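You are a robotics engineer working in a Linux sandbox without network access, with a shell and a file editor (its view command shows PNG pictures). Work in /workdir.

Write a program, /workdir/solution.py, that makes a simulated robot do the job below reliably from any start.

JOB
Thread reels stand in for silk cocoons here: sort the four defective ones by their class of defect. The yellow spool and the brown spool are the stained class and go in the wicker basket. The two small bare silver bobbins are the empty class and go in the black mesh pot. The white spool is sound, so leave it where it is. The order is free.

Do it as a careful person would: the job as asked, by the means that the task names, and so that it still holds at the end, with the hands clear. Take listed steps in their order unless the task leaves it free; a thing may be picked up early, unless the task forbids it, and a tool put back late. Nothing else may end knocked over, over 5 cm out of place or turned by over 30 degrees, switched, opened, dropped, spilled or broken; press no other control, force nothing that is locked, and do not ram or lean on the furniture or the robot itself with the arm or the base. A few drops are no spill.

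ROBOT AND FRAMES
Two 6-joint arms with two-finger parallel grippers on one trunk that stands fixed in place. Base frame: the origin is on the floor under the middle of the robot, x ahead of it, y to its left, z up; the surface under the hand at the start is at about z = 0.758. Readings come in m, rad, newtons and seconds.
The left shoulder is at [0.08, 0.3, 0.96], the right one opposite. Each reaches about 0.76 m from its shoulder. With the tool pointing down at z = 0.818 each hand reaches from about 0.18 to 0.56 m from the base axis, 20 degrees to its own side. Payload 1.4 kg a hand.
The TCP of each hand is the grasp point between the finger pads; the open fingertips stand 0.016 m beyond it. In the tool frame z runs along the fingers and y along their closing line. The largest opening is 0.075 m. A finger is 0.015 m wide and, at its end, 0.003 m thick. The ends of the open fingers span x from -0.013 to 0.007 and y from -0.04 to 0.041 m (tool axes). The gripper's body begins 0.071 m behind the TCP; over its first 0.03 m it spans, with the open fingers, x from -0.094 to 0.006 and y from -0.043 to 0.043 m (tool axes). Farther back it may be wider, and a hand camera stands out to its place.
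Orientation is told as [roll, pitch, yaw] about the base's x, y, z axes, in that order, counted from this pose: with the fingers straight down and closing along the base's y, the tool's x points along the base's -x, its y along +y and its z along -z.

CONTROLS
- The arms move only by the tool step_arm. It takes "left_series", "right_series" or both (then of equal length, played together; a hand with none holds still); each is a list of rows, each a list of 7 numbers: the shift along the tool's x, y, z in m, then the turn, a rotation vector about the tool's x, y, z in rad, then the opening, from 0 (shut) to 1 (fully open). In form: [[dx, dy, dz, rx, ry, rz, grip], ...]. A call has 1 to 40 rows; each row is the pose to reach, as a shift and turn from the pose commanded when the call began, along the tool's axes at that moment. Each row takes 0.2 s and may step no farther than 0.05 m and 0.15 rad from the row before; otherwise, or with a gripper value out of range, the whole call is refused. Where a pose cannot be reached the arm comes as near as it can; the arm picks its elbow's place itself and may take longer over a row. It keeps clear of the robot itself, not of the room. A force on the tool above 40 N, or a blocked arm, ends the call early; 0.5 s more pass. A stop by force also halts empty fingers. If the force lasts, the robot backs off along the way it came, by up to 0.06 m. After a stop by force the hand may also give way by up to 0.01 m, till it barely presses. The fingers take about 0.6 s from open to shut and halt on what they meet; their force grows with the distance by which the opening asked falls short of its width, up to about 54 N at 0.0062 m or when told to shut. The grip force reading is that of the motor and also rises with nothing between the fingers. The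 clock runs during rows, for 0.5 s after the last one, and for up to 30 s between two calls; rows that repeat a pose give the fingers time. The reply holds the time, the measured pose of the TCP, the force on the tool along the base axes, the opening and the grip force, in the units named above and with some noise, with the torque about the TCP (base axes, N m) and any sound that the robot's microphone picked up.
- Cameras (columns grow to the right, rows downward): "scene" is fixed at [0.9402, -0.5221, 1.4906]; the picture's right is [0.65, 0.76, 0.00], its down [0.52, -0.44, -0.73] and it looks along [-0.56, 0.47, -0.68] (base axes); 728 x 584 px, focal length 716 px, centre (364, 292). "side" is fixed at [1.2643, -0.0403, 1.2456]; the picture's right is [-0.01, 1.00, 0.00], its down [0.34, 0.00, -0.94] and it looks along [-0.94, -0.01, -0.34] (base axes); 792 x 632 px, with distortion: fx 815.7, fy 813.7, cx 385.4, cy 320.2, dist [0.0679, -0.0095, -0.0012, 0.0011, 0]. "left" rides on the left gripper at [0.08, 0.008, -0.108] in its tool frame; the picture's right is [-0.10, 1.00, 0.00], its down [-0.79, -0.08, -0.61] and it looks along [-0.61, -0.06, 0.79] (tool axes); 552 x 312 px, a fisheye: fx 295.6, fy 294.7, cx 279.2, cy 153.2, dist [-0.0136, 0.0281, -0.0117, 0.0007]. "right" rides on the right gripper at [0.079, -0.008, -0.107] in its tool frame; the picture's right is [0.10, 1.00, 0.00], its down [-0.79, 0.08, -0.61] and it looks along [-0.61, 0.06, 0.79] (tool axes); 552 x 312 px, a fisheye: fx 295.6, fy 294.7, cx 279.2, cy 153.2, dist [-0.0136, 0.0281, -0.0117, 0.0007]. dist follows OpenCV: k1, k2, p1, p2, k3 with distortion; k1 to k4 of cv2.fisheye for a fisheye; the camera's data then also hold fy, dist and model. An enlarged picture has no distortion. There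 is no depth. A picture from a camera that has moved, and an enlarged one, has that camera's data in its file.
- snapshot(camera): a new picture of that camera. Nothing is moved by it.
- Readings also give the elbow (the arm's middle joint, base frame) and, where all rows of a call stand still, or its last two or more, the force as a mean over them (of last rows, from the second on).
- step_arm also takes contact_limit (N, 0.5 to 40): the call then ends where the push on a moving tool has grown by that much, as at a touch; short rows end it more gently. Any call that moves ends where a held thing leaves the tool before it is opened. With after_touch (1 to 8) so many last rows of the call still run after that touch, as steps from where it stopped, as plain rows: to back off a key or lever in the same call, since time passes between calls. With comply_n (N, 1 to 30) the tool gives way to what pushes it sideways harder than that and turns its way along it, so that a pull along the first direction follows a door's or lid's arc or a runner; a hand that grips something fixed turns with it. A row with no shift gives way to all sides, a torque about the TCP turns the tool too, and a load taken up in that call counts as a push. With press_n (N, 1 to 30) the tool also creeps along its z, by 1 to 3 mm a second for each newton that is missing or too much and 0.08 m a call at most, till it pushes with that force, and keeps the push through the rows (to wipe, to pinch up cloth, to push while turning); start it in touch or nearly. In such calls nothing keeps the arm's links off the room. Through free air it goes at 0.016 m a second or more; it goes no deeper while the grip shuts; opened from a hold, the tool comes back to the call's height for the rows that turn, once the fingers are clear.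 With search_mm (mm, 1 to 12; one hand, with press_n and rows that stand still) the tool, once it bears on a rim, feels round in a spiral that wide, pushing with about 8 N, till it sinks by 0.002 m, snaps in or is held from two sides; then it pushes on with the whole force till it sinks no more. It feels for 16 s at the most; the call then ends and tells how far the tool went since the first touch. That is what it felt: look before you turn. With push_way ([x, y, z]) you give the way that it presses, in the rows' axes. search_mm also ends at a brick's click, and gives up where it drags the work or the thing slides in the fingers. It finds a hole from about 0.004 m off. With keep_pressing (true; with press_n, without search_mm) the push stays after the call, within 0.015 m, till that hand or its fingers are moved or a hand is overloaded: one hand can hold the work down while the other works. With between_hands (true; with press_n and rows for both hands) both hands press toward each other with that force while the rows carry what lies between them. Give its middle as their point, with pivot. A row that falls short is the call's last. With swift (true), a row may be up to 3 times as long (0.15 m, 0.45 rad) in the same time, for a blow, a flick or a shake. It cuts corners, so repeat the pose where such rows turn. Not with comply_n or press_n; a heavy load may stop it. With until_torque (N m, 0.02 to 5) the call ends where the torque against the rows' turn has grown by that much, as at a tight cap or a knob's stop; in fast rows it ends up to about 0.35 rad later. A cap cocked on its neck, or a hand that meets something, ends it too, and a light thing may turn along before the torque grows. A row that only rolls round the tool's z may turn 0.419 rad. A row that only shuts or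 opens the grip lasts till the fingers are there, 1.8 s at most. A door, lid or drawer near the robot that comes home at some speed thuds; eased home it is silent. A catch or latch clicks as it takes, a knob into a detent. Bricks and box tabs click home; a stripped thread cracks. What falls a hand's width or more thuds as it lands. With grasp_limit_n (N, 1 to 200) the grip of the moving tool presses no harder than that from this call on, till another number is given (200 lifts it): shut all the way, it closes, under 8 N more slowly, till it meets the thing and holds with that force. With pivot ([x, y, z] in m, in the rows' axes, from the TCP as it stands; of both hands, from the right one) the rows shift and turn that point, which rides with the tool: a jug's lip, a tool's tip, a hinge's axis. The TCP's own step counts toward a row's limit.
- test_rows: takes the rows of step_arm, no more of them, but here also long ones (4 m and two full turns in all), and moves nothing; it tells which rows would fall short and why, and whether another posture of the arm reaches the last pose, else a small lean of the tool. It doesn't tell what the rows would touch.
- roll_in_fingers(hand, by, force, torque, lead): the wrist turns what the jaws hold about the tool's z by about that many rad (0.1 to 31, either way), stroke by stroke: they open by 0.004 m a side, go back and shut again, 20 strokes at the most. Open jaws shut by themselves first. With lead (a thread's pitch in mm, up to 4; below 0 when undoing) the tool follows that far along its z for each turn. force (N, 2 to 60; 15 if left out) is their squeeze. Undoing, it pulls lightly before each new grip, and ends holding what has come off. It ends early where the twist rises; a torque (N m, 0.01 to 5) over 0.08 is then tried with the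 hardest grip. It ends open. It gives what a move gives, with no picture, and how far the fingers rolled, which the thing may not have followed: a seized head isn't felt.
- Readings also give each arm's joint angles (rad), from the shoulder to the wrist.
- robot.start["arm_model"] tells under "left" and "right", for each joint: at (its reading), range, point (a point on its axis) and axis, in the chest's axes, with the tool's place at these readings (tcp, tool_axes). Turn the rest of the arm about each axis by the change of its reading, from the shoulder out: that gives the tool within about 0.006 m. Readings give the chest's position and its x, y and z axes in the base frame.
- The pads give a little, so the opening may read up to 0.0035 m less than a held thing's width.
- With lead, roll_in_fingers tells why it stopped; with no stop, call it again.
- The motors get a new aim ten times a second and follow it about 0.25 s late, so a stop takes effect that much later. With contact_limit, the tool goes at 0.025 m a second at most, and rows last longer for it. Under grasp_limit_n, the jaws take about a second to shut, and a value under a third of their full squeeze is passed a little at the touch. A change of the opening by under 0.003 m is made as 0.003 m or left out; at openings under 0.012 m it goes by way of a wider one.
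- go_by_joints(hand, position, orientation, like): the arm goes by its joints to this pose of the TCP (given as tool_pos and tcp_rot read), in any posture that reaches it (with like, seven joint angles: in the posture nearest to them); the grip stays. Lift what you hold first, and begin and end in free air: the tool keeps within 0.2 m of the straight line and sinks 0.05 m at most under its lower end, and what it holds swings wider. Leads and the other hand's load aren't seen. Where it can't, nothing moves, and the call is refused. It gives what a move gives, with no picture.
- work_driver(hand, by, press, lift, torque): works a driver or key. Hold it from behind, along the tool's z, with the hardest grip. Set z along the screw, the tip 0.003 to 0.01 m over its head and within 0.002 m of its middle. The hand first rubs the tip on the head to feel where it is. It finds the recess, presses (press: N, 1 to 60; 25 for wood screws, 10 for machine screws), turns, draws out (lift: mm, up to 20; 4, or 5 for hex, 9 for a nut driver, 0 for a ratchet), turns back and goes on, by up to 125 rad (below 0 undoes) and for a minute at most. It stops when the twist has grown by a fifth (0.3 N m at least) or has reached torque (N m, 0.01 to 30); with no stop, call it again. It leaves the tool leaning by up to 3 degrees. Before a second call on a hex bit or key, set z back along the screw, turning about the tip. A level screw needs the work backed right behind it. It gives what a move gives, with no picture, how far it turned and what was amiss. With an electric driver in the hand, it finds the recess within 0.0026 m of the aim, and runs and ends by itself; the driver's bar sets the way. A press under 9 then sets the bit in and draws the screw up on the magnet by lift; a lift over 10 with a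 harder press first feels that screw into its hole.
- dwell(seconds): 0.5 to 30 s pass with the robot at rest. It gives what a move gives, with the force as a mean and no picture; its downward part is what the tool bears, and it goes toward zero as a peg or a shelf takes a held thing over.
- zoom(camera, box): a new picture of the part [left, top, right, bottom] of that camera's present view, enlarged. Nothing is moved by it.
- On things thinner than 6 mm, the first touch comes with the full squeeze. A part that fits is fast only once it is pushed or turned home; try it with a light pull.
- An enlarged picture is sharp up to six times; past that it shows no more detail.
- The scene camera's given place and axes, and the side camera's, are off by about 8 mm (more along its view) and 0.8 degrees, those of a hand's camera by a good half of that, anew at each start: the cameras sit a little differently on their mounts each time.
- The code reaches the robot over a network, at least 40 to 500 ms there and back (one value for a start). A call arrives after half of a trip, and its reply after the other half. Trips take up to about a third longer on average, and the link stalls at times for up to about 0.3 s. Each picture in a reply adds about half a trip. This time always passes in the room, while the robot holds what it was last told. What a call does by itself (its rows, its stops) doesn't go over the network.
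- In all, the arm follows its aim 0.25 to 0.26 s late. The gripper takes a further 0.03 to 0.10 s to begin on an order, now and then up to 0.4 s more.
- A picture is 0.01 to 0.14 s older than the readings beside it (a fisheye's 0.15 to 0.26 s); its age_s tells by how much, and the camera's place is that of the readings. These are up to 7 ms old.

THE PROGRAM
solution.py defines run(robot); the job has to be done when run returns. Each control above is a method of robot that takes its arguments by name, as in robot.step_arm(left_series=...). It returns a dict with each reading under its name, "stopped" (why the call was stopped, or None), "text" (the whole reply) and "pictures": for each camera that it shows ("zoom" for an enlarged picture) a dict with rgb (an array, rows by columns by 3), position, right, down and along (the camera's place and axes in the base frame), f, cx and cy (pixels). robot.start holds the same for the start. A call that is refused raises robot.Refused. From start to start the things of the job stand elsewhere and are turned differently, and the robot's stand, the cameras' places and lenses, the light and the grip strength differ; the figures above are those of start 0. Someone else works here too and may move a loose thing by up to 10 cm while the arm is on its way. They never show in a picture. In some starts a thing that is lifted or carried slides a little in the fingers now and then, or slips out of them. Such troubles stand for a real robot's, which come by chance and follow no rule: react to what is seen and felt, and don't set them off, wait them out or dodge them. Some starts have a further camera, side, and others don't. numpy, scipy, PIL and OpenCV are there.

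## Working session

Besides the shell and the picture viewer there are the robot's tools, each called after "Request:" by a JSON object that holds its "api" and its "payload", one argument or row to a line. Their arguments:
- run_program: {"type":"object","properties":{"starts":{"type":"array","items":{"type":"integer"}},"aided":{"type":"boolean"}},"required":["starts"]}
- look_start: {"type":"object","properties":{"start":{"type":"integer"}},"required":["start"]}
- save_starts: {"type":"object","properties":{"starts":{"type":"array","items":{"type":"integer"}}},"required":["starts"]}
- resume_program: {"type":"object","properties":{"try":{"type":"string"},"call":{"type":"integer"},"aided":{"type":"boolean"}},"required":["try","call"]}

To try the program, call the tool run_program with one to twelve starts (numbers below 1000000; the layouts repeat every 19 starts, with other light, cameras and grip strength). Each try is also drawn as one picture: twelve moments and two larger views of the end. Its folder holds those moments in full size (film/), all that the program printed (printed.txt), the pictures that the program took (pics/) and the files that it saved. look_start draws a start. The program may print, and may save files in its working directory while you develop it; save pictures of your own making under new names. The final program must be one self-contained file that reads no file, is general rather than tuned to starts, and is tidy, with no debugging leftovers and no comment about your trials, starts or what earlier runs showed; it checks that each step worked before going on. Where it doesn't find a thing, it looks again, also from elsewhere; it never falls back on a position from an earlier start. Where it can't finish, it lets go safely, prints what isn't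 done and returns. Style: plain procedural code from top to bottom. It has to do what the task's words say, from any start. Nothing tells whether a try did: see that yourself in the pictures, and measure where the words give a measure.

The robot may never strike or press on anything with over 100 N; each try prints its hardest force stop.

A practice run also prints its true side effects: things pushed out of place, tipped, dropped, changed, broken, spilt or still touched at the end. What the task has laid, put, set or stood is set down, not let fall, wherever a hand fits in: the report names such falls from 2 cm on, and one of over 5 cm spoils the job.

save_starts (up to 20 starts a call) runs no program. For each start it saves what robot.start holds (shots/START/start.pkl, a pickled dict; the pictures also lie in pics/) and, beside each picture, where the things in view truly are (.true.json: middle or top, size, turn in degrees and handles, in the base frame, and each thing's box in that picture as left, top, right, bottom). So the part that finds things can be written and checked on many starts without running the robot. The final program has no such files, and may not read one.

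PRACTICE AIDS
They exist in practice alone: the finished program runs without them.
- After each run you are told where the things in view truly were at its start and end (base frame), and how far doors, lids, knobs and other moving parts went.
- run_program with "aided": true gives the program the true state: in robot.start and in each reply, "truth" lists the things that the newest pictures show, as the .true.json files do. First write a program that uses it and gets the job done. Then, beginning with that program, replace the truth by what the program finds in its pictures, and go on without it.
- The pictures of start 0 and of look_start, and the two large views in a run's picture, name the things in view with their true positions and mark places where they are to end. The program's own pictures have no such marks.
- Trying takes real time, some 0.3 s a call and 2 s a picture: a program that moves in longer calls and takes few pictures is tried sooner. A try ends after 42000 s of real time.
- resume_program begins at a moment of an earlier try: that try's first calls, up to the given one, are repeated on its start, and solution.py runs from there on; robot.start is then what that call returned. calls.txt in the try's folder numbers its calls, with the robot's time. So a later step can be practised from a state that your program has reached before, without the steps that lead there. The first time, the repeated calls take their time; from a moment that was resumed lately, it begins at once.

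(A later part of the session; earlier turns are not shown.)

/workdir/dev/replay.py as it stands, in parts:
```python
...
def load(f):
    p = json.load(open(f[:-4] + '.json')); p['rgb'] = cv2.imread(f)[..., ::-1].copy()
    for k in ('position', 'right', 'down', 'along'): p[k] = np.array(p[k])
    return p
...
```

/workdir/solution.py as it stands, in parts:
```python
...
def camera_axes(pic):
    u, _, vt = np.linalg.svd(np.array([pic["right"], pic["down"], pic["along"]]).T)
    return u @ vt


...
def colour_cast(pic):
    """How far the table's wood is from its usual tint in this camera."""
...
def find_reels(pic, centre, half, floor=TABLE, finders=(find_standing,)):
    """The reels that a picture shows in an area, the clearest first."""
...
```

Request:
{"api": "run_program", "payload": {
  "starts": [133,134,135,136,137,138,139,140,141],
  "aided": false
}}

```text
start 133: the program ran to its end; ended at 317 s after 176 calls; force stops 0; side effects: none; picture: runs/026_start133/film.png
truly, at the start (base frame, m): empty bobbin middle [0.433, -0.227, 0.764], turned 173.0 degrees; pen pot middle [0.646, -0.04, 0.807], turned -83.0 degrees; empty bobbin middle [0.506, -0.164, 0.764], turned 158.0 degrees; brown thread spool middle [0.413, -0.154, 0.779], turned 133.0 degrees; finished-work basket middle [0.602, 0.174, 0.808], turned -176.0 degrees; yellow thread spool middle [0.386, -0.376, 0.779], turned 166.0 degrees; white thread spool middle [0.572, -0.332, 0.779], turned -136.0 degrees; middle table drawer middle [0.461, -0.25, 0.666], slid to 0.0 (shut 0.0, open 0.24); right table drawer middle [0.461, -0.53, 0.666], slid to 0.0 (shut 0.0, open 0.24); cut ankara piece middle [0.713, -0.307, 0.758], its own corners [[0.613, -0.232,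 0.758], [0.614, -0.379, 0.758], [0.81, -0.379, 0.758], [0.809, -0.231, 0.759]], 100% lying open; mobile phone middle [0.685, -0.165, 0.762], turned -86.0 degrees; yellow marking chalk middle [0.517, -0.628, 0.761], turned -140.0 degrees; quilted lining piece middle [0.712, -0.476, 0.759], its own corners [[0.616, -0.396, 0.758], [0.608, -0.544, 0.758], [0.806, -0.555, 0.759], [0.813, -0.406, 0.759]], 100% lying open; phone pouch middle [0.795, 0.409, 0.765], its own corners [[0.637, 0.444, 0.759], [0.637, 0.35, 0.759], [0.908, 0.343, 0.761], [0.927, 0.474, 0.764]], 100% lying open
truly, at the end (base frame, m): empty bobbin middle [0.629, -0.027, 0.768], turned -144.0 degrees; pen pot middle [0.646, -0.04, 0.807], turned -83.0 degrees; empty bobbin middle [0.639, -0.045, 0.772], turned -57.0 degrees; brown thread spool middle [0.66, 0.169, 0.787], turned 171.0 degrees; finished-work basket middle [0.602, 0.174, 0.808], turned -176.0 degrees; yellow thread spool middle [0.533, 0.156, 0.787], turned -136.0 degrees; white thread spool middle [0.572, -0.332, 0.779], turned -136.0 degrees; yellow marking chalk middle [0.517, -0.628, 0.761], turned -140.0 degrees; right table drawer middle [0.461, -0.53, 0.666], slid to 0.0 (shut 0.0, open 0.24)
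truly, parts that move: middle table drawer slides from 0 (shut) to 240 (open) mm: 0 at the start, 0 to 0 on the way, 0 at the end; right table drawer slides from 0 (shut) to 240 (open) mm: 0 at the start, 0 to 0 on the way, 0 at the end; left table drawer slides from 0 (shut) to 240 (open) mm: 0 at the start, 0 to 0 on the way, 0 at the end; stitch length lever turns from 30 (shut) to -28 (open) degrees: 22 at the start, 22 to 22 on the way, 22 at the end; winder spindle turns from 0 (shut) to 360 (open) degrees: 0 at the start, 0 to 0 on the way, 0 at the end; hand wheel turns from 0 (shut) to 360 (open) degrees: -0 at the start, -0 to -0 on the way, -0 at the end; bobbin winder lever turns from 0 (shut) to 50 (open) degrees: 0 at the start, 0 to 0 on the way, 0 at the end; presser foot slides from 0 (shut) to 10 (open) mm: 1 at the start, 1 to 1 on the way, 1 at the end

start 134: the program ran to its end; ended at 219 s after 140 calls; force stops 0; side effects: none; picture: runs/026_start134/film.png
truly, at the start (base frame, m): empty bobbin middle [0.558, -0.104, 0.764], turned -35.0 degrees; pen pot middle [0.552, -0.02, 0.807], turned 93.0 degrees; empty bobbin middle [0.403, -0.078, 0.764], turned 104.0 degrees; brown thread spool middle [0.451, -0.084, 0.779], turned 126.0 degrees; finished-work basket middle [0.595, 0.245, 0.808], turned -49.0 degrees; yellow thread spool middle [0.414, -0.223, 0.779], turned 80.0 degrees; white thread spool middle [0.614, -0.11, 0.779], turned 5.0 degrees; middle table drawer middle [0.511, -0.2, 0.666], slid to 0.0 (shut 0.0, open 0.24); right table drawer middle [0.511, -0.48, 0.666], slid to 0.0 (shut 0.0, open 0.24); yellow marking chalk middle [0.567, -0.578, 0.761], turned -140.0 degrees; cut ankara piece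 middle [0.763, -0.257, 0.758], its own corners [[0.663, -0.182, 0.758], [0.664, -0.329, 0.758], [0.86, -0.329, 0.758], [0.859, -0.181, 0.759]], 100% lying open; mobile phone middle [0.735, -0.115, 0.762], turned -86.0 degrees; quilted lining piece middle [0.762, -0.426, 0.759], its own corners [[0.666, -0.346, 0.758], [0.658, -0.494, 0.758], [0.856, -0.505, 0.759], [0.863, -0.356, 0.759]], 100% lying open
truly, at the end (base frame, m): empty bobbin middle [0.561, -0.034, 0.768], turned -165.0 degrees; pen pot middle [0.552, -0.02, 0.807], turned 93.0 degrees; empty bobbin middle [0.53, -0.016, 0.768], turned -121.0 degrees; brown thread spool middle [0.56, 0.235, 0.787], turned -152.0 degrees; finished-work basket middle [0.595, 0.245, 0.808], turned -49.0 degrees; yellow thread spool middle [0.658, 0.191, 0.787], turned 110.0 degrees; white thread spool middle [0.614, -0.11, 0.779], turned 5.0 degrees; yellow marking chalk middle [0.567, -0.578, 0.761], turned -140.0 degrees; right table drawer middle [0.511, -0.48, 0.666], slid to 0.0 (shut 0.0, open 0.24)
truly, parts that move: middle table drawer slides from 0 (shut) to 240 (open) mm: 0 at the start, 0 to 0 on the way, 0 at the end; right table drawer slides from 0 (shut) to 240 (open) mm: 0 at the start, 0 to 0 on the way, 0 at the end; stitch length lever turns from 30 (shut) to -28 (open) degrees: 22 at the start, 22 to 22 on the way, 22 at the end; winder spindle turns from 0 (shut) to 360 (open) degrees: 0 at the start, 0 to 0 on the way, 0 at the end; hand wheel turns from 0 (shut) to 360 (open) degrees: -0 at the start, -0 to -0 on the way, -0 at the end; bobbin winder lever turns from 0 (shut) to 50 (open) degrees: 0 at the start, 0 to 0 on the way, 0 at the end; hand crank turns from 0 (shut) to 360 (open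) degrees: -0 at the start, -0 to -0 on the way, -0 at the end; foot pressure screw turns from -180 (shut) to 180 (open) degrees: 0 at the start, 0 to 0 on the way, 0 at the end

start 135: the program ran to its end; ended at 256 s after 169 calls; force stops 0; side effects: none; picture: runs/026_start135/film.png
truly, at the start (base frame, m): empty bobbin middle [0.549, -0.064, 0.764], turned 151.0 degrees; pen pot middle [0.613, 0.035, 0.807], turned -23.0 degrees; empty bobbin middle [0.581, -0.222, 0.764], turned -66.0 degrees; brown thread spool middle [0.507, 0.077, 0.779], turned -150.0 degrees; finished-work basket middle [0.585, 0.34, 0.809], turned 86.0 degrees; yellow thread spool middle [0.532, -0.269, 0.779], turned -79.0 degrees; white thread spool middle [0.483, -0.229, 0.779], turned -178.0 degrees; middle table drawer middle [0.511, -0.2, 0.666], slid to 0.0 (shut 0.0, open 0.24); right table drawer middle [0.511, -0.48, 0.666], slid to 0.0 (shut 0.0, open 0.24); yellow marking chalk middle [0.567, -0.578, 0.761], turned -140.0 degrees; cut ankara piece middle [0.763, -0.257, 0.758], its own corners [[0.663, -0.182, 0.758], [0.664, -0.329, 0.758], [0.86, -0.329, 0.758], [0.859, -0.181, 0.759]], 100% lying open; mobile phone middle [0.735, -0.115, 0.762], turned -86.0 degrees; quilted lining piece middle [0.762, -0.426, 0.759], its own corners [[0.666, -0.346, 0.758], [0.658, -0.494, 0.758], [0.856, -0.505, 0.759], [0.863, -0.356, 0.759]], 100% lying open
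truly, at the end (base frame, m): empty bobbin middle [0.631, 0.044, 0.768], turned 39.0 degrees; pen pot middle [0.613, 0.035, 0.807], turned -23.0 degrees; empty bobbin middle [0.596, 0.032, 0.768], turned 92.0 degrees; brown thread spool middle [0.553, 0.307, 0.788], turned -133.0 degrees; finished-work basket middle [0.585, 0.34, 0.809], turned 86.0 degrees; yellow thread spool middle [0.551, 0.372, 0.788], turned -9.0 degrees; white thread spool middle [0.483, -0.229, 0.779], turned -178.0 degrees; yellow marking chalk middle [0.567, -0.578, 0.761], turned -140.0 degrees; right table drawer middle [0.511, -0.48, 0.666], slid to 0.0 (shut 0.0, open 0.24)
truly, parts that move: middle table drawer slides from 0 (shut) to 240 (open) mm: 0 at the start, 0 to 0 on the way, 0 at the end; right table drawer slides from 0 (shut) to 240 (open) mm: 0 at the start, 0 to 0 on the way, 0 at the end; needle bar slides from -3 (shut) to 29 (open) mm: 7.7 at the start, 7.7 to 7.7 on the way, 7.7 at the end; foot pressure screw turns from -180 (shut) to 180 (open) degrees: 0 at the start, 0 to 0 on the way, 0 at the end; stitch length lever turns from 30 (shut) to -28 (open) degrees: 22 at the start, 22 to 22 on the way, 22 at the end; thread tension dial turns from -120 (shut) to 120 (open) degrees: 0 at the start, 0 to 0 on the way, 0 at the end; presser foot slides from 0 (shut) to 10 (open) mm: 1 at the start, 1 to 1 on the way, 1 at the end; slide plate slides from 0 (shut) to 52 (open) mm: 0 at the start, 0 to 0 on the way, 0 at the end

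start 136: the program ran to its end; ended at 260 s after 172 calls; force stops 0; side effects: none; picture: runs/026_start136/film.png
truly, at the start (base frame, m): empty bobbin middle [0.589, -0.075, 0.764], turned 126.0 degrees; pen pot middle [0.634, 0.04, 0.807], turned -19.0 degrees; empty bobbin middle [0.56, -0.123, 0.764], turned 157.0 degrees; brown thread spool middle [0.509, -0.073, 0.779], turned -170.0 degrees; finished-work basket middle [0.611, 0.256, 0.808], turned -171.0 degrees; yellow thread spool middle [0.524, -0.338, 0.779], turned 80.0 degrees; white thread spool middle [0.572, -0.283, 0.779], turned -54.0 degrees; middle table drawer middle [0.561, -0.2, 0.666], slid to 0.0 (shut 0.0, open 0.24); right table drawer middle [0.561, -0.48, 0.666], slid to 0.0 (shut 0.0, open 0.24); yellow marking chalk middle [0.617, -0.578, 0.761], turned -140.0 degrees; cut ankara piece middle [0.813, -0.257, 0.758], its own corners [[0.713, -0.182, 0.758], [0.714, -0.329, 0.758], [0.91, -0.329, 0.758], [0.909, -0.181, 0.759]], 100% lying open; mobile phone middle [0.785, -0.115, 0.762], turned -86.0 degrees
truly, at the end (base frame, m): empty bobbin middle [0.614, 0.049, 0.768], turned 132.0 degrees; pen pot middle [0.634, 0.04, 0.807], turned -19.0 degrees; empty bobbin middle [0.624, 0.026, 0.771], turned 157.0 degrees; brown thread spool middle [0.673, 0.261, 0.787], turned -129.0 degrees; finished-work basket middle [0.611, 0.256, 0.808], turned -171.0 degrees; yellow thread spool middle [0.531, 0.233, 0.787], turned 125.0 degrees; white thread spool middle [0.572, -0.283, 0.779], turned -54.0 degrees; yellow marking chalk middle [0.617, -0.578, 0.761], turned -140.0 degrees; right table drawer middle [0.561, -0.48, 0.666], slid to 0.0 (shut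 0.0, open 0.24)
truly, parts that move: middle table drawer slides from 0 (shut) to 240 (open) mm: 0 at the start, 0 to 0 on the way, 0 at the end; right table drawer slides from 0 (shut) to 240 (open) mm: 0 at the start, 0 to 0 on the way, 0 at the end; stitch length lever turns from 30 (shut) to -28 (open) degrees: 22 at the start, 22 to 22 on the way, 22 at the end; winder spindle turns from 0 (shut) to 360 (open) degrees: 0 at the start, 0 to 0 on the way, 0 at the end; needle bar slides from -3 (shut) to 29 (open) mm: 7.7 at the start, 7.7 to 7.7 on the way, 7.7 at the end; foot pressure screw turns from -180 (shut) to 180 (open) degrees: 0 at the start, 0 to 0 on the way, 0 at the end; hand wheel turns from 0 (shut) to 360 (open) degrees: -0 at the start, -0 to -0 on the way, -0 at the end; bobbin winder lever turns from 0 (shut) to 50 (open) degrees: 0 at the start, 0 to 0 on the way, 0 at the end

start 137: the program ran to its end; ended at 316 s after 195 calls; force stops 0; side effects: none; picture: runs/026_start137/film.png
truly, at the start (base frame, m): empty bobbin middle [0.517, -0.34, 0.764], turned 164.0 degrees; pen pot middle [0.677, -0.078, 0.807], turned -123.0 degrees; empty bobbin middle [0.539, -0.095, 0.764], turned 90.0 degrees; brown thread spool middle [0.517, -0.201, 0.779], turned 170.0 degrees; finished-work basket middle [0.584, 0.194, 0.808], turned 109.0 degrees; yellow thread spool middle [0.506, -0.42, 0.779], turned 129.0 degrees; white thread spool middle [0.677, -0.318, 0.779], turned 31.0 degrees; right table drawer middle [0.561, -0.58, 0.666], slid to 0.0 (shut 0.0, open 0.24); yellow marking chalk middle [0.617, -0.678, 0.761], turned -140.0 degrees
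truly, at the end (base frame, m): empty bobbin middle [0.689, -0.055, 0.771], turned -8.0 degrees; pen pot middle [0.677, -0.078, 0.807], turned -123.0 degrees; empty bobbin middle [0.667, -0.079, 0.768], turned -28.0 degrees; brown thread spool middle [0.621, 0.145, 0.787], turned -178.0 degrees; finished-work basket middle [0.584, 0.194, 0.808], turned 109.0 degrees; yellow thread spool middle [0.547, 0.231, 0.787], turned -128.0 degrees; white thread spool middle [0.677, -0.318, 0.779], turned 31.0 degrees; right table drawer middle [0.561, -0.58, 0.666], slid to 0.0 (shut 0.0, open 0.24); yellow marking chalk middle [0.617, -0.678, 0.761], turned -140.0 degrees
truly, parts that move: right table drawer slides from 0 (shut) to 240 (open) mm: 0 at the start, 0 to 0 on the way, 0 at the end; left table drawer slides from 0 (shut) to 240 (open) mm: 0 at the start, 0 to 0 on the way, 0 at the end; middle table drawer slides from 0 (shut) to 240 (open) mm: 0 at the start, 0 to 0 on the way, 0 at the end; stitch length lever turns from 30 (shut) to -28 (open) degrees: 22 at the start, 22 to 22 on the way, 22 at the end; winder spindle turns from 0 (shut) to 360 (open) degrees: 0 at the start, 0 to 0 on the way, 0 at the end; hand wheel turns from 0 (shut) to 360 (open) degrees: -0 at the start, -0 to -0 on the way, -0 at the end; needle bar slides from -3 (shut) to 29 (open) mm: 7.7 at the start, 7.7 to 7.7 on the way, 7.7 at the end; foot pressure screw turns from -180 (shut) to 180 (open) degrees: 0 at the start, 0 to 0 on the way, 0 at the end

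start 138: the program ran to its end; ended at 343 s after 186 calls; force stops 0; side effects: none; picture: runs/026_start138/film.png
truly, at the start (base frame, m): empty bobbin middle [0.481, -0.13, 0.764], turned -129.0 degrees; pen pot middle [0.6, 0.027, 0.807], turned -174.0 degrees; empty bobbin middle [0.513, -0.031, 0.764], turned 103.0 degrees; brown thread spool middle [0.5, 0.093, 0.779], turned -92.0 degrees; finished-work basket middle [0.571, 0.331, 0.808], turned -15.0 degrees; yellow thread spool middle [0.483, -0.222, 0.779], turned -11.0 degrees; white thread spool middle [0.566, -0.157, 0.779], turned -105.0 degrees; middle table drawer middle [0.561, -0.2, 0.666], slid to 0.0 (shut 0.0, open 0.24); right table drawer middle [0.561, -0.48, 0.666], slid to 0.0 (shut 0.0, open 0.24); yellow marking chalk middle [0.617, -0.578, 0.761], turned -140.0 degrees; cut ankara piece middle [0.813, -0.257, 0.758], its own corners [[0.713, -0.182, 0.758], [0.714, -0.329, 0.758], [0.91, -0.329, 0.758], [0.909, -0.181, 0.759]], 100% lying open; mobile phone middle [0.785, -0.115, 0.762], turned -86.0 degrees; quilted lining piece middle [0.812, -0.426, 0.759], its own corners [[0.716, -0.346, 0.758], [0.708, -0.494, 0.758], [0.906, -0.505, 0.759], [0.913, -0.356, 0.759]], 100% lying open
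truly, at the end (base frame, m): empty bobbin middle [0.618, 0.033, 0.771], turned 139.0 degrees; pen pot middle [0.6, 0.027, 0.807], turned -174.0 degrees; empty bobbin middle [0.588, 0.013, 0.771], turned -115.0 degrees; brown thread spool middle [0.625, 0.32, 0.787], turned -79.0 degrees; finished-work basket middle [0.571, 0.331, 0.808], turned -15.0 degrees; yellow thread spool middle [0.572, 0.319, 0.787], turned 119.0 degrees; white thread spool middle [0.566, -0.157, 0.779], turned -105.0 degrees; yellow marking chalk middle [0.617, -0.578, 0.761], turned -140.0 degrees; right table drawer middle [0.561, -0.48, 0.666], slid to 0.0 (shut 0.0, open 0.24)
truly, parts that move: middle table drawer slides from 0 (shut) to 240 (open) mm: 0 at the start, 0 to 0 on the way, 0 at the end; right table drawer slides from 0 (shut) to 240 (open) mm: 0 at the start, 0 to 0 on the way, 0 at the end; stitch length lever turns from 30 (shut) to -28 (open) degrees: 22 at the start, 22 to 22 on the way, 22 at the end; needle bar slides from -3 (shut) to 29 (open) mm: 7.7 at the start, 7.7 to 7.7 on the way, 7.7 at the end; foot pressure screw turns from -180 (shut) to 180 (open) degrees: 0 at the start, 0 to 0 on the way, 0 at the end; winder spindle turns from 0 (shut) to 360 (open) degrees: 0 at the start, 0 to 0 on the way, 0 at the end; thread tension dial turns from -120 (shut) to 120 (open) degrees: 0 at the start, 0 to 0 on the way, 0 at the end; presser foot slides from 0 (shut) to 10 (open) mm: 1 at the start, 1 to 1 on the way, 1 at the end
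Looking again: the bobbin is not to be seen where it was

start 139: the program ran to its end; ended at 363 s after 205 calls; force stops 0; side effects: none; picture: runs/026_start139/film.png
truly, at the start (base frame, m): empty bobbin middle [0.483, -0.413, 0.764], turned 21.0 degrees; pen pot middle [0.574, -0.137, 0.807], turned -167.0 degrees; empty bobbin middle [0.392, -0.266, 0.764], turned -75.0 degrees; brown thread spool middle [0.496, -0.182, 0.779], turned 12.0 degrees; finished-work basket middle [0.623, 0.122, 0.808], turned -106.0 degrees; yellow thread spool middle [0.466, -0.264, 0.779], turned -72.0 degrees; white thread spool middle [0.593, -0.256, 0.779], turned -29.0 degrees; right table drawer middle [0.511, -0.58, 0.666], slid to 0.0 (shut 0.0, open 0.24)
truly, at the end (base frame, m): empty bobbin middle [0.554, -0.124, 0.771], turned -20.0 degrees; pen pot middle [0.574, -0.137, 0.807], turned -167.0 degrees; empty bobbin middle [0.593, -0.128, 0.768], turned -62.0 degrees; brown thread spool middle [0.584, 0.079, 0.787], turned 51.0 degrees; finished-work basket middle [0.623, 0.122, 0.808], turned -106.0 degrees; yellow thread spool middle [0.595, 0.154, 0.787], turned -82.0 degrees; white thread spool middle [0.593, -0.256, 0.779], turned -29.0 degrees; right table drawer middle [0.511, -0.58, 0.666], slid to 0.0 (shut 0.0, open 0.24); yellow marking chalk middle [0.567, -0.678, 0.761], turned -140.0 degrees
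truly, parts that move: right table drawer slides from 0 (shut) to 240 (open) mm: 0 at the start, 0 to 0 on the way, 0 at the end; left table drawer slides from 0 (shut) to 240 (open) mm: 0 at the start, 0 to 0 on the way, 0 at the end; middle table drawer slides from 0 (shut) to 240 (open) mm: 0 at the start, 0 to 0 on the way, 0 at the end; stitch length lever turns from 30 (shut) to -28 (open) degrees: 22 at the start, 22 to 22 on the way, 22 at the end; winder spindle turns from 0 (shut) to 360 (open) degrees: 0 at the start, 0 to 0 on the way, 0 at the end; needle bar slides from -3 (shut) to 29 (open) mm: 7.7 at the start, 7.7 to 7.7 on the way, 7.7 at the end; foot pressure screw turns from -180 (shut) to 180 (open) degrees: 0 at the start, 0 to 0 on the way, 0 at the end; hand wheel turns from 0 (shut) to 360 (open) degrees: -0 at the start, -0 to -0 on the way, -0 at the end
Looking again: the bobbin is not to be seen where it was

start 140: the program ran to its end; ended at 259 s after 170 calls; force stops 0; side effects: none; picture: runs/026_start140/film.png
truly, at the start (base frame, m): empty bobbin middle [0.42, -0.133, 0.764], turned 68.0 degrees; pen pot middle [0.58, -0.129, 0.807], turned -81.0 degrees; empty bobbin middle [0.443, -0.218, 0.764], turned 152.0 degrees; brown thread spool middle [0.499, -0.058, 0.779], turned 157.0 degrees; finished-work basket middle [0.52, 0.287, 0.808], turned 26.0 degrees; yellow thread spool middle [0.523, -0.463, 0.779], turned -105.0 degrees; white thread spool middle [0.598, -0.388, 0.779], turned 84.0 degrees; middle table drawer middle [0.511, -0.3, 0.666], slid to 0.0 (shut 0.0, open 0.24); mobile phone middle [0.735, -0.215, 0.762], turned -86.0 degrees; right table drawer middle [0.511, -0.58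, 0.666], slid to 0.0 (shut 0.0, open 0.24); cut ankara piece middle [0.763, -0.357, 0.758], its own corners [[0.663, -0.282, 0.758], [0.664, -0.429, 0.758], [0.86, -0.429, 0.758], [0.859, -0.281, 0.759]], 100% lying open; yellow marking chalk middle [0.567, -0.678, 0.761], turned -140.0 degrees; quilted lining piece middle [0.762, -0.526, 0.759], its own corners [[0.666, -0.446, 0.758], [0.658, -0.594, 0.758], [0.856, -0.605, 0.759], [0.863, -0.456, 0.759]], 100% lying open
truly, at the end (base frame, m): empty bobbin middle [0.576, -0.131, 0.771], turned 122.0 degrees; pen pot middle [0.58, -0.129, 0.807], turned -81.0 degrees; empty bobbin middle [0.576, -0.113, 0.771], turned -31.0 degrees; brown thread spool middle [0.594, 0.313, 0.787], turned -144.0 degrees; finished-work basket middle [0.52, 0.287, 0.808], turned 26.0 degrees; yellow thread spool middle [0.542, 0.295, 0.787], turned -2.0 degrees; white thread spool middle [0.598, -0.388, 0.779], turned 84.0 degrees; right table drawer middle [0.511, -0.58, 0.666], slid to 0.0 (shut 0.0, open 0.24); yellow marking chalk middle [0.567, -0.678, 0.761], turned -140.0 degrees
truly, parts that move: middle table drawer slides from 0 (shut) to 240 (open) mm: 0 at the start, 0 to 0 on the way, 0 at the end; right table drawer slides from 0 (shut) to 240 (open) mm: 0 at the start, 0 to 0 on the way, 0 at the end; left table drawer slides from 0 (shut) to 240 (open) mm: 0 at the start, 0 to 0 on the way, 0 at the end; stitch length lever turns from 30 (shut) to -28 (open) degrees: 22 at the start, 22 to 22 on the way, 22 at the end; winder spindle turns from 0 (shut) to 360 (open) degrees: 0 at the start, 0 to 0 on the way, 0 at the end; hand crank turns from 0 (shut) to 360 (open) degrees: -0 at the start, -0 to -0 on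 the way, -0 at the end; hand wheel turns from 0 (shut) to 360 (open) degrees: -0 at the start, -0 to -0 on the way, -0 at the end; thread take-up lever slides from -35 (shut) to 12 (open) mm: -0 at the start, -0 to -0 on the way, -0 at the end

start 141: the program ran to its end; ended at 239 s after 141 calls; force stops 0; side effects: none; picture: runs/026_start141/film.png
truly, at the start (base frame, m): empty bobbin middle [0.407, -0.402, 0.764], turned 71.0 degrees; pen pot middle [0.715, -0.101, 0.807], turned -86.0 degrees; empty bobbin middle [0.6, -0.301, 0.764], turned -60.0 degrees; brown thread spool middle [0.521, -0.073, 0.779], turned -40.0 degrees; finished-work basket middle [0.478, 0.129, 0.808], turned -94.0 degrees; yellow thread spool middle [0.534, -0.454, 0.779], turned 136.0 degrees; white thread spool middle [0.549, -0.237, 0.779], turned 116.0 degrees; middle table drawer middle [0.511, -0.3, 0.666], slid to 0.0 (shut 0.0, open 0.24); mobile phone middle [0.735, -0.215, 0.762], turned -86.0 degrees; right table drawer middle [0.511, -0.58, 0.666], slid to 0.0 (shut 0.0, open 0.24); cut ankara piece middle [0.763, -0.357, 0.758], its own corners [[0.663, -0.282, 0.758], [0.664, -0.429, 0.758], [0.86, -0.429, 0.758], [0.859, -0.281, 0.759]], 100% lying open; yellow marking chalk middle [0.567, -0.678, 0.761], turned -140.0 degrees; quilted lining piece middle [0.762, -0.526, 0.759], its own corners [[0.666, -0.446, 0.758], [0.658, -0.594, 0.758], [0.856, -0.605, 0.759], [0.863, -0.456, 0.759]], 100% lying open
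truly, at the end (base frame, m): empty bobbin middle [0.734, -0.119, 0.768], turned 73.0 degrees; pen pot middle [0.715, -0.101, 0.807], turned -86.0 degrees; empty bobbin middle [0.714, -0.079, 0.768], turned 10.0 degrees; brown thread spool middle [0.458, 0.1, 0.787], turned -120.0 degrees; finished-work basket middle [0.478, 0.129, 0.808], turned -94.0 degrees; yellow thread spool middle [0.463, 0.04, 0.787], turned -106.0 degrees; white thread spool middle [0.549, -0.237, 0.779], turned 116.0 degrees; right table drawer middle [0.511, -0.58, 0.666], slid to 0.0 (shut 0.0, open 0.24); left table drawer middle [0.511, 0.7, 0.666], slid to 0.0 (shut 0.0, open 0.24); middle table drawer middle [0.511, -0.3, 0.666], slid to 0.0 (shut 0.0, open 0.24)
truly, parts that move: middle table drawer slides from 0 (shut) to 240 (open) mm: 0 at the start, 0 to 0 on the way, 0 at the end; right table drawer slides from 0 (shut) to 240 (open) mm: 0 at the start, 0 to 0 on the way, 0 at the end; left table drawer slides from 0 (shut) to 240 (open) mm: 0 at the start, 0 to 0 on the way, 0 at the end; stitch length lever turns from 30 (shut) to -28 (open) degrees: 22 at the start, 22 to 22 on the way, 22 at the end; hand crank turns from 0 (shut) to 360 (open) degrees: -0 at the start, -0 to -0 on the way, -0 at the end; hand wheel turns from 0 (shut) to 360 (open) degrees: -0 at the start, -0 to -0 on the way, -0 at the end; winder spindle turns from 0 (shut) to 360 (open) degrees: 0 at the start, 0 to 0 on the way, 0 at the end; bobbin winder lever turns from 0 (shut) to 50 (open) degrees: 0 at the start, 0 to 0 on the way, 0 at the end
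```

```bash
cd /workdir && python3 - <<'E'
import glob, os
from PIL import Image, ImageDraw
runs=sorted(glob.glob('runs/025_start*')+glob.glob('runs/026_start*'))
W,H=300,241
im=Image.new('RGB',(W*5,H*4))
for i,r in enumerate(runs):
    p=Image.open(sorted(glob.glob(r+'/film/*.png'))[-1]).convert('RGB').resize((W,H),Image.LANCZOS)
    ImageDraw.Draw(p).text((3,3),r[-3:],fill=(255,255,0)); im.paste(p,((i%5)*W,(i//5)*H))
im.save('/tmp/ends.png')
for r in ('025_start128','026_start138','026_start139'):
    print(r,' '.join(os.path.basename(f)[:-4].replace('_zoom','z').replace('_scene','S').replace('_left','L').replace('_right','R') for f in sorted(glob.glob(f'runs/{r}/pics/*.png'))))
    calls=[l.split() for l in open(f'runs/{r}/calls.txt')]
    print(''.join({'step_arm':'.','zoom':'z','snapshot':'S'}.get(c[3],'?') for c in calls))
E
```

```text
025_start128 000L 000R 000S 000_side 007S 008z 009z 010z 011S 012z 013z 014z 015z 016z 020z 021R 022z 025z 028z 032z 036z 041z 050z 054S 055z 058z 059L 060z 064z 068z 070z 075z 079S 081z 093S 094z 097z 099z 102z 106z 110z 114S 116z 127S 128z 129z 131z 134z 137z 139z 144z 147R 148z 161S 162z 163z 165z 167z 171z 175S 176z 177z 178z 180z 182z 186z 189z 193z 198R 199z 210S 211z 212z
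....SzzzSzzzzz.zSz.z..z..z..z...z......z..Sz.zSz..z..z.z...z..S.z........Sz.z.z..z..z...z..S.z........Szz.z.z..z.z...z..Sz..........Szz.z.z..z...Szzz.z.z..z..z...z...Sz.........Szz
026_start138 000L 000R 000S 000_side 007S 008z 009z 010z 011S 012z 013z 014z 015z 016z 020z 021R 022z 024z 028z 032z 036z 041z 050z 056S 057z 058z 061z 063z 069S 070z 071z 072z 075z 076z 080z 081L 082z 085z 089z 092z 097z 101S 103z 114S 115z 116z 119z 121z 123z 125z 130z 135R 136z 150S 151z 152z 154z 157z 161z 164z 169z 173S 175z 185S 186z 187z 188z 190z 192z 195z 197z 201z 205R 206z 217S 218z 219z 220z
....SzzzSzzzzz.zSz.z..z..z..z...z......z...Szz.z.z...Szzz.zz..zSz.z..z..z...z..S.z........Szz.z.z.z.z...z...Sz...........Szz.z.z...z..z...z...S.z........Szzz.z.z.z.z...z...Sz........Szzz
026_start139 000L 000R 000S 000_side 006S 007z 008z 009z 010S 011z 012z 013z 014z 015z 018z 019R 020z 022z 025z 029z 032z 037z 046z 051S 052z 055z 056L 057z 059z 063z 067z 072z 076S 078z 093S 094z 097z 098z 100z 104z 107z 111z 115R 116z 127S 128z 130z 131z 134z 138S 139z 140z 142z 145z 148z 150z 156z 160R 161z 172S 173z 175z 177z 181z 184z 188z 192z 199z 203S 204z 205z 207z 209z 213z 215z 220z 223S 225z 235S 236z 237z
....SzzzSzzzzz.zSz.z.z..z..z...z......z..Sz.zSz.z..z..z...z..S.z...........Sz.zz.z..z..z..z...Sz........Sz.zz.z...Szz.z.z..z.z....z...Sz........Sz.z.z..z..z...z..z......z..Szz.z.z..z.z....z..S.z........Szz
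```

View /tmp/ends.png

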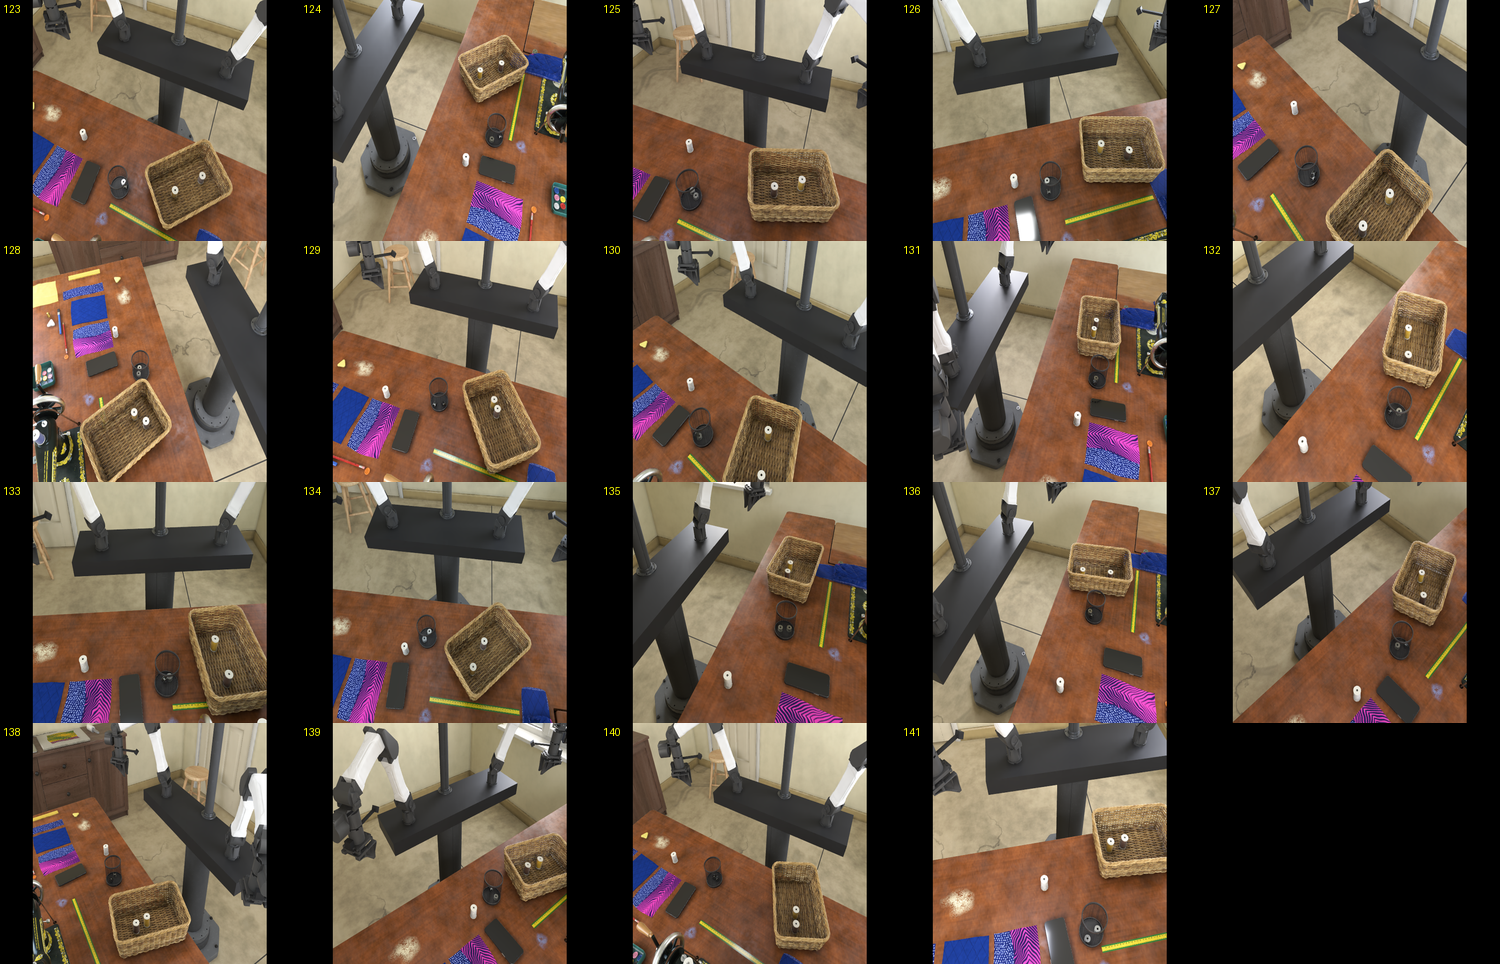

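```bash
cd /workdir && python3 - <<'E'
from PIL import Image, ImageDraw
sets=[('025_start128',['163_zoom','165_zoom','167_zoom','171_zoom','189_zoom']),('026_start138',['058_zoom','061_zoom','063_zoom','070_zoom','116_zoom']),('026_start139',['128_zoom','130_zoom','131_zoom','134_zoom','139_zoom'])]
W=280
im=Image.new('RGB',(W*5,W*3))
for j,(r,names) in enumerate(sets):
    for i,n in enumerate(names):
        p=Image.open(f'runs/{r}/pics/{n}.png').convert('RGB'); p.thumbnail((W,W))
        ImageDraw.Draw(p).text((3,3),r[-3:]+' '+n,fill=(255,255,0)); im.paste(p,(i*W,j*W))
im.save('/tmp/again.png')
E
```

```text
(no output)
```

View /tmp/again.png

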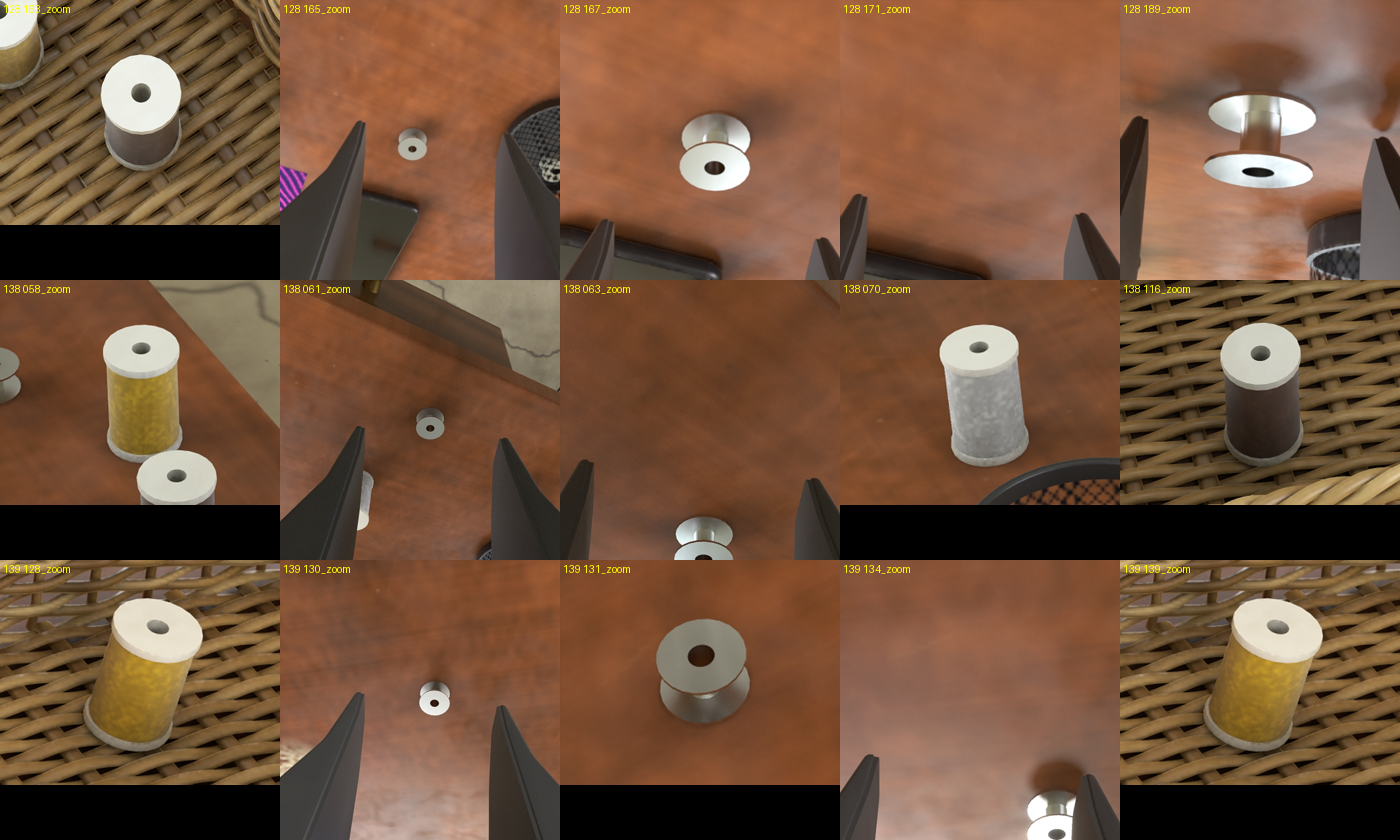

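```bash
cd /workdir && python3 - <<'E'
import sys, json, numpy as np, cv2
sys.path.insert(0,'/workdir')
import solution as S
np.set_printoptions(precision=3,suppress=True)
for r,names in (('025_start128',('161','175')),('026_start138',('056','069')),('026_start139',('127','138'))):
    for n in names:
        f=f'runs/{r}/pics/{n}_scene'
        p={k:(np.array(v) if isinstance(v,list) else v) for k,v in json.load(open(f+'.json')).items()}
        p['rgb']=cv2.imread(f+'.png')[...,::-1].copy(); cast=S.colour_cast(p)
        p.update(axes=S.camera_axes(p),on_hand=False,enlarged=False,cast=cast)
        print(r,n,[x['centre'][:2].round(3).tolist() for x in S.find_reels(p,*S.WORK_AREA) if x['kind']=='bobbin'])
E
md5sum solution.py runs/026_start141/solution.py
```

```text
025_start128 161 [[0.582, -0.025], [0.612, -0.127]]
025_start128 175 [[0.582, -0.025], [0.515, -0.125]]
026_start138 056 [[0.516, -0.027], [0.484, -0.125]]
026_start138 069 [[0.516, -0.027]]
026_start139 127 [[0.49, -0.399], [0.595, -0.105]]
026_start139 138 [[0.547, -0.377], [0.595, -0.105]]
9d120c5f9f0cb1d01f9c189a7e07c10a  solution.py
9d120c5f9f0cb1d01f9c189a7e07c10a  runs/026_start141/solution.py
```

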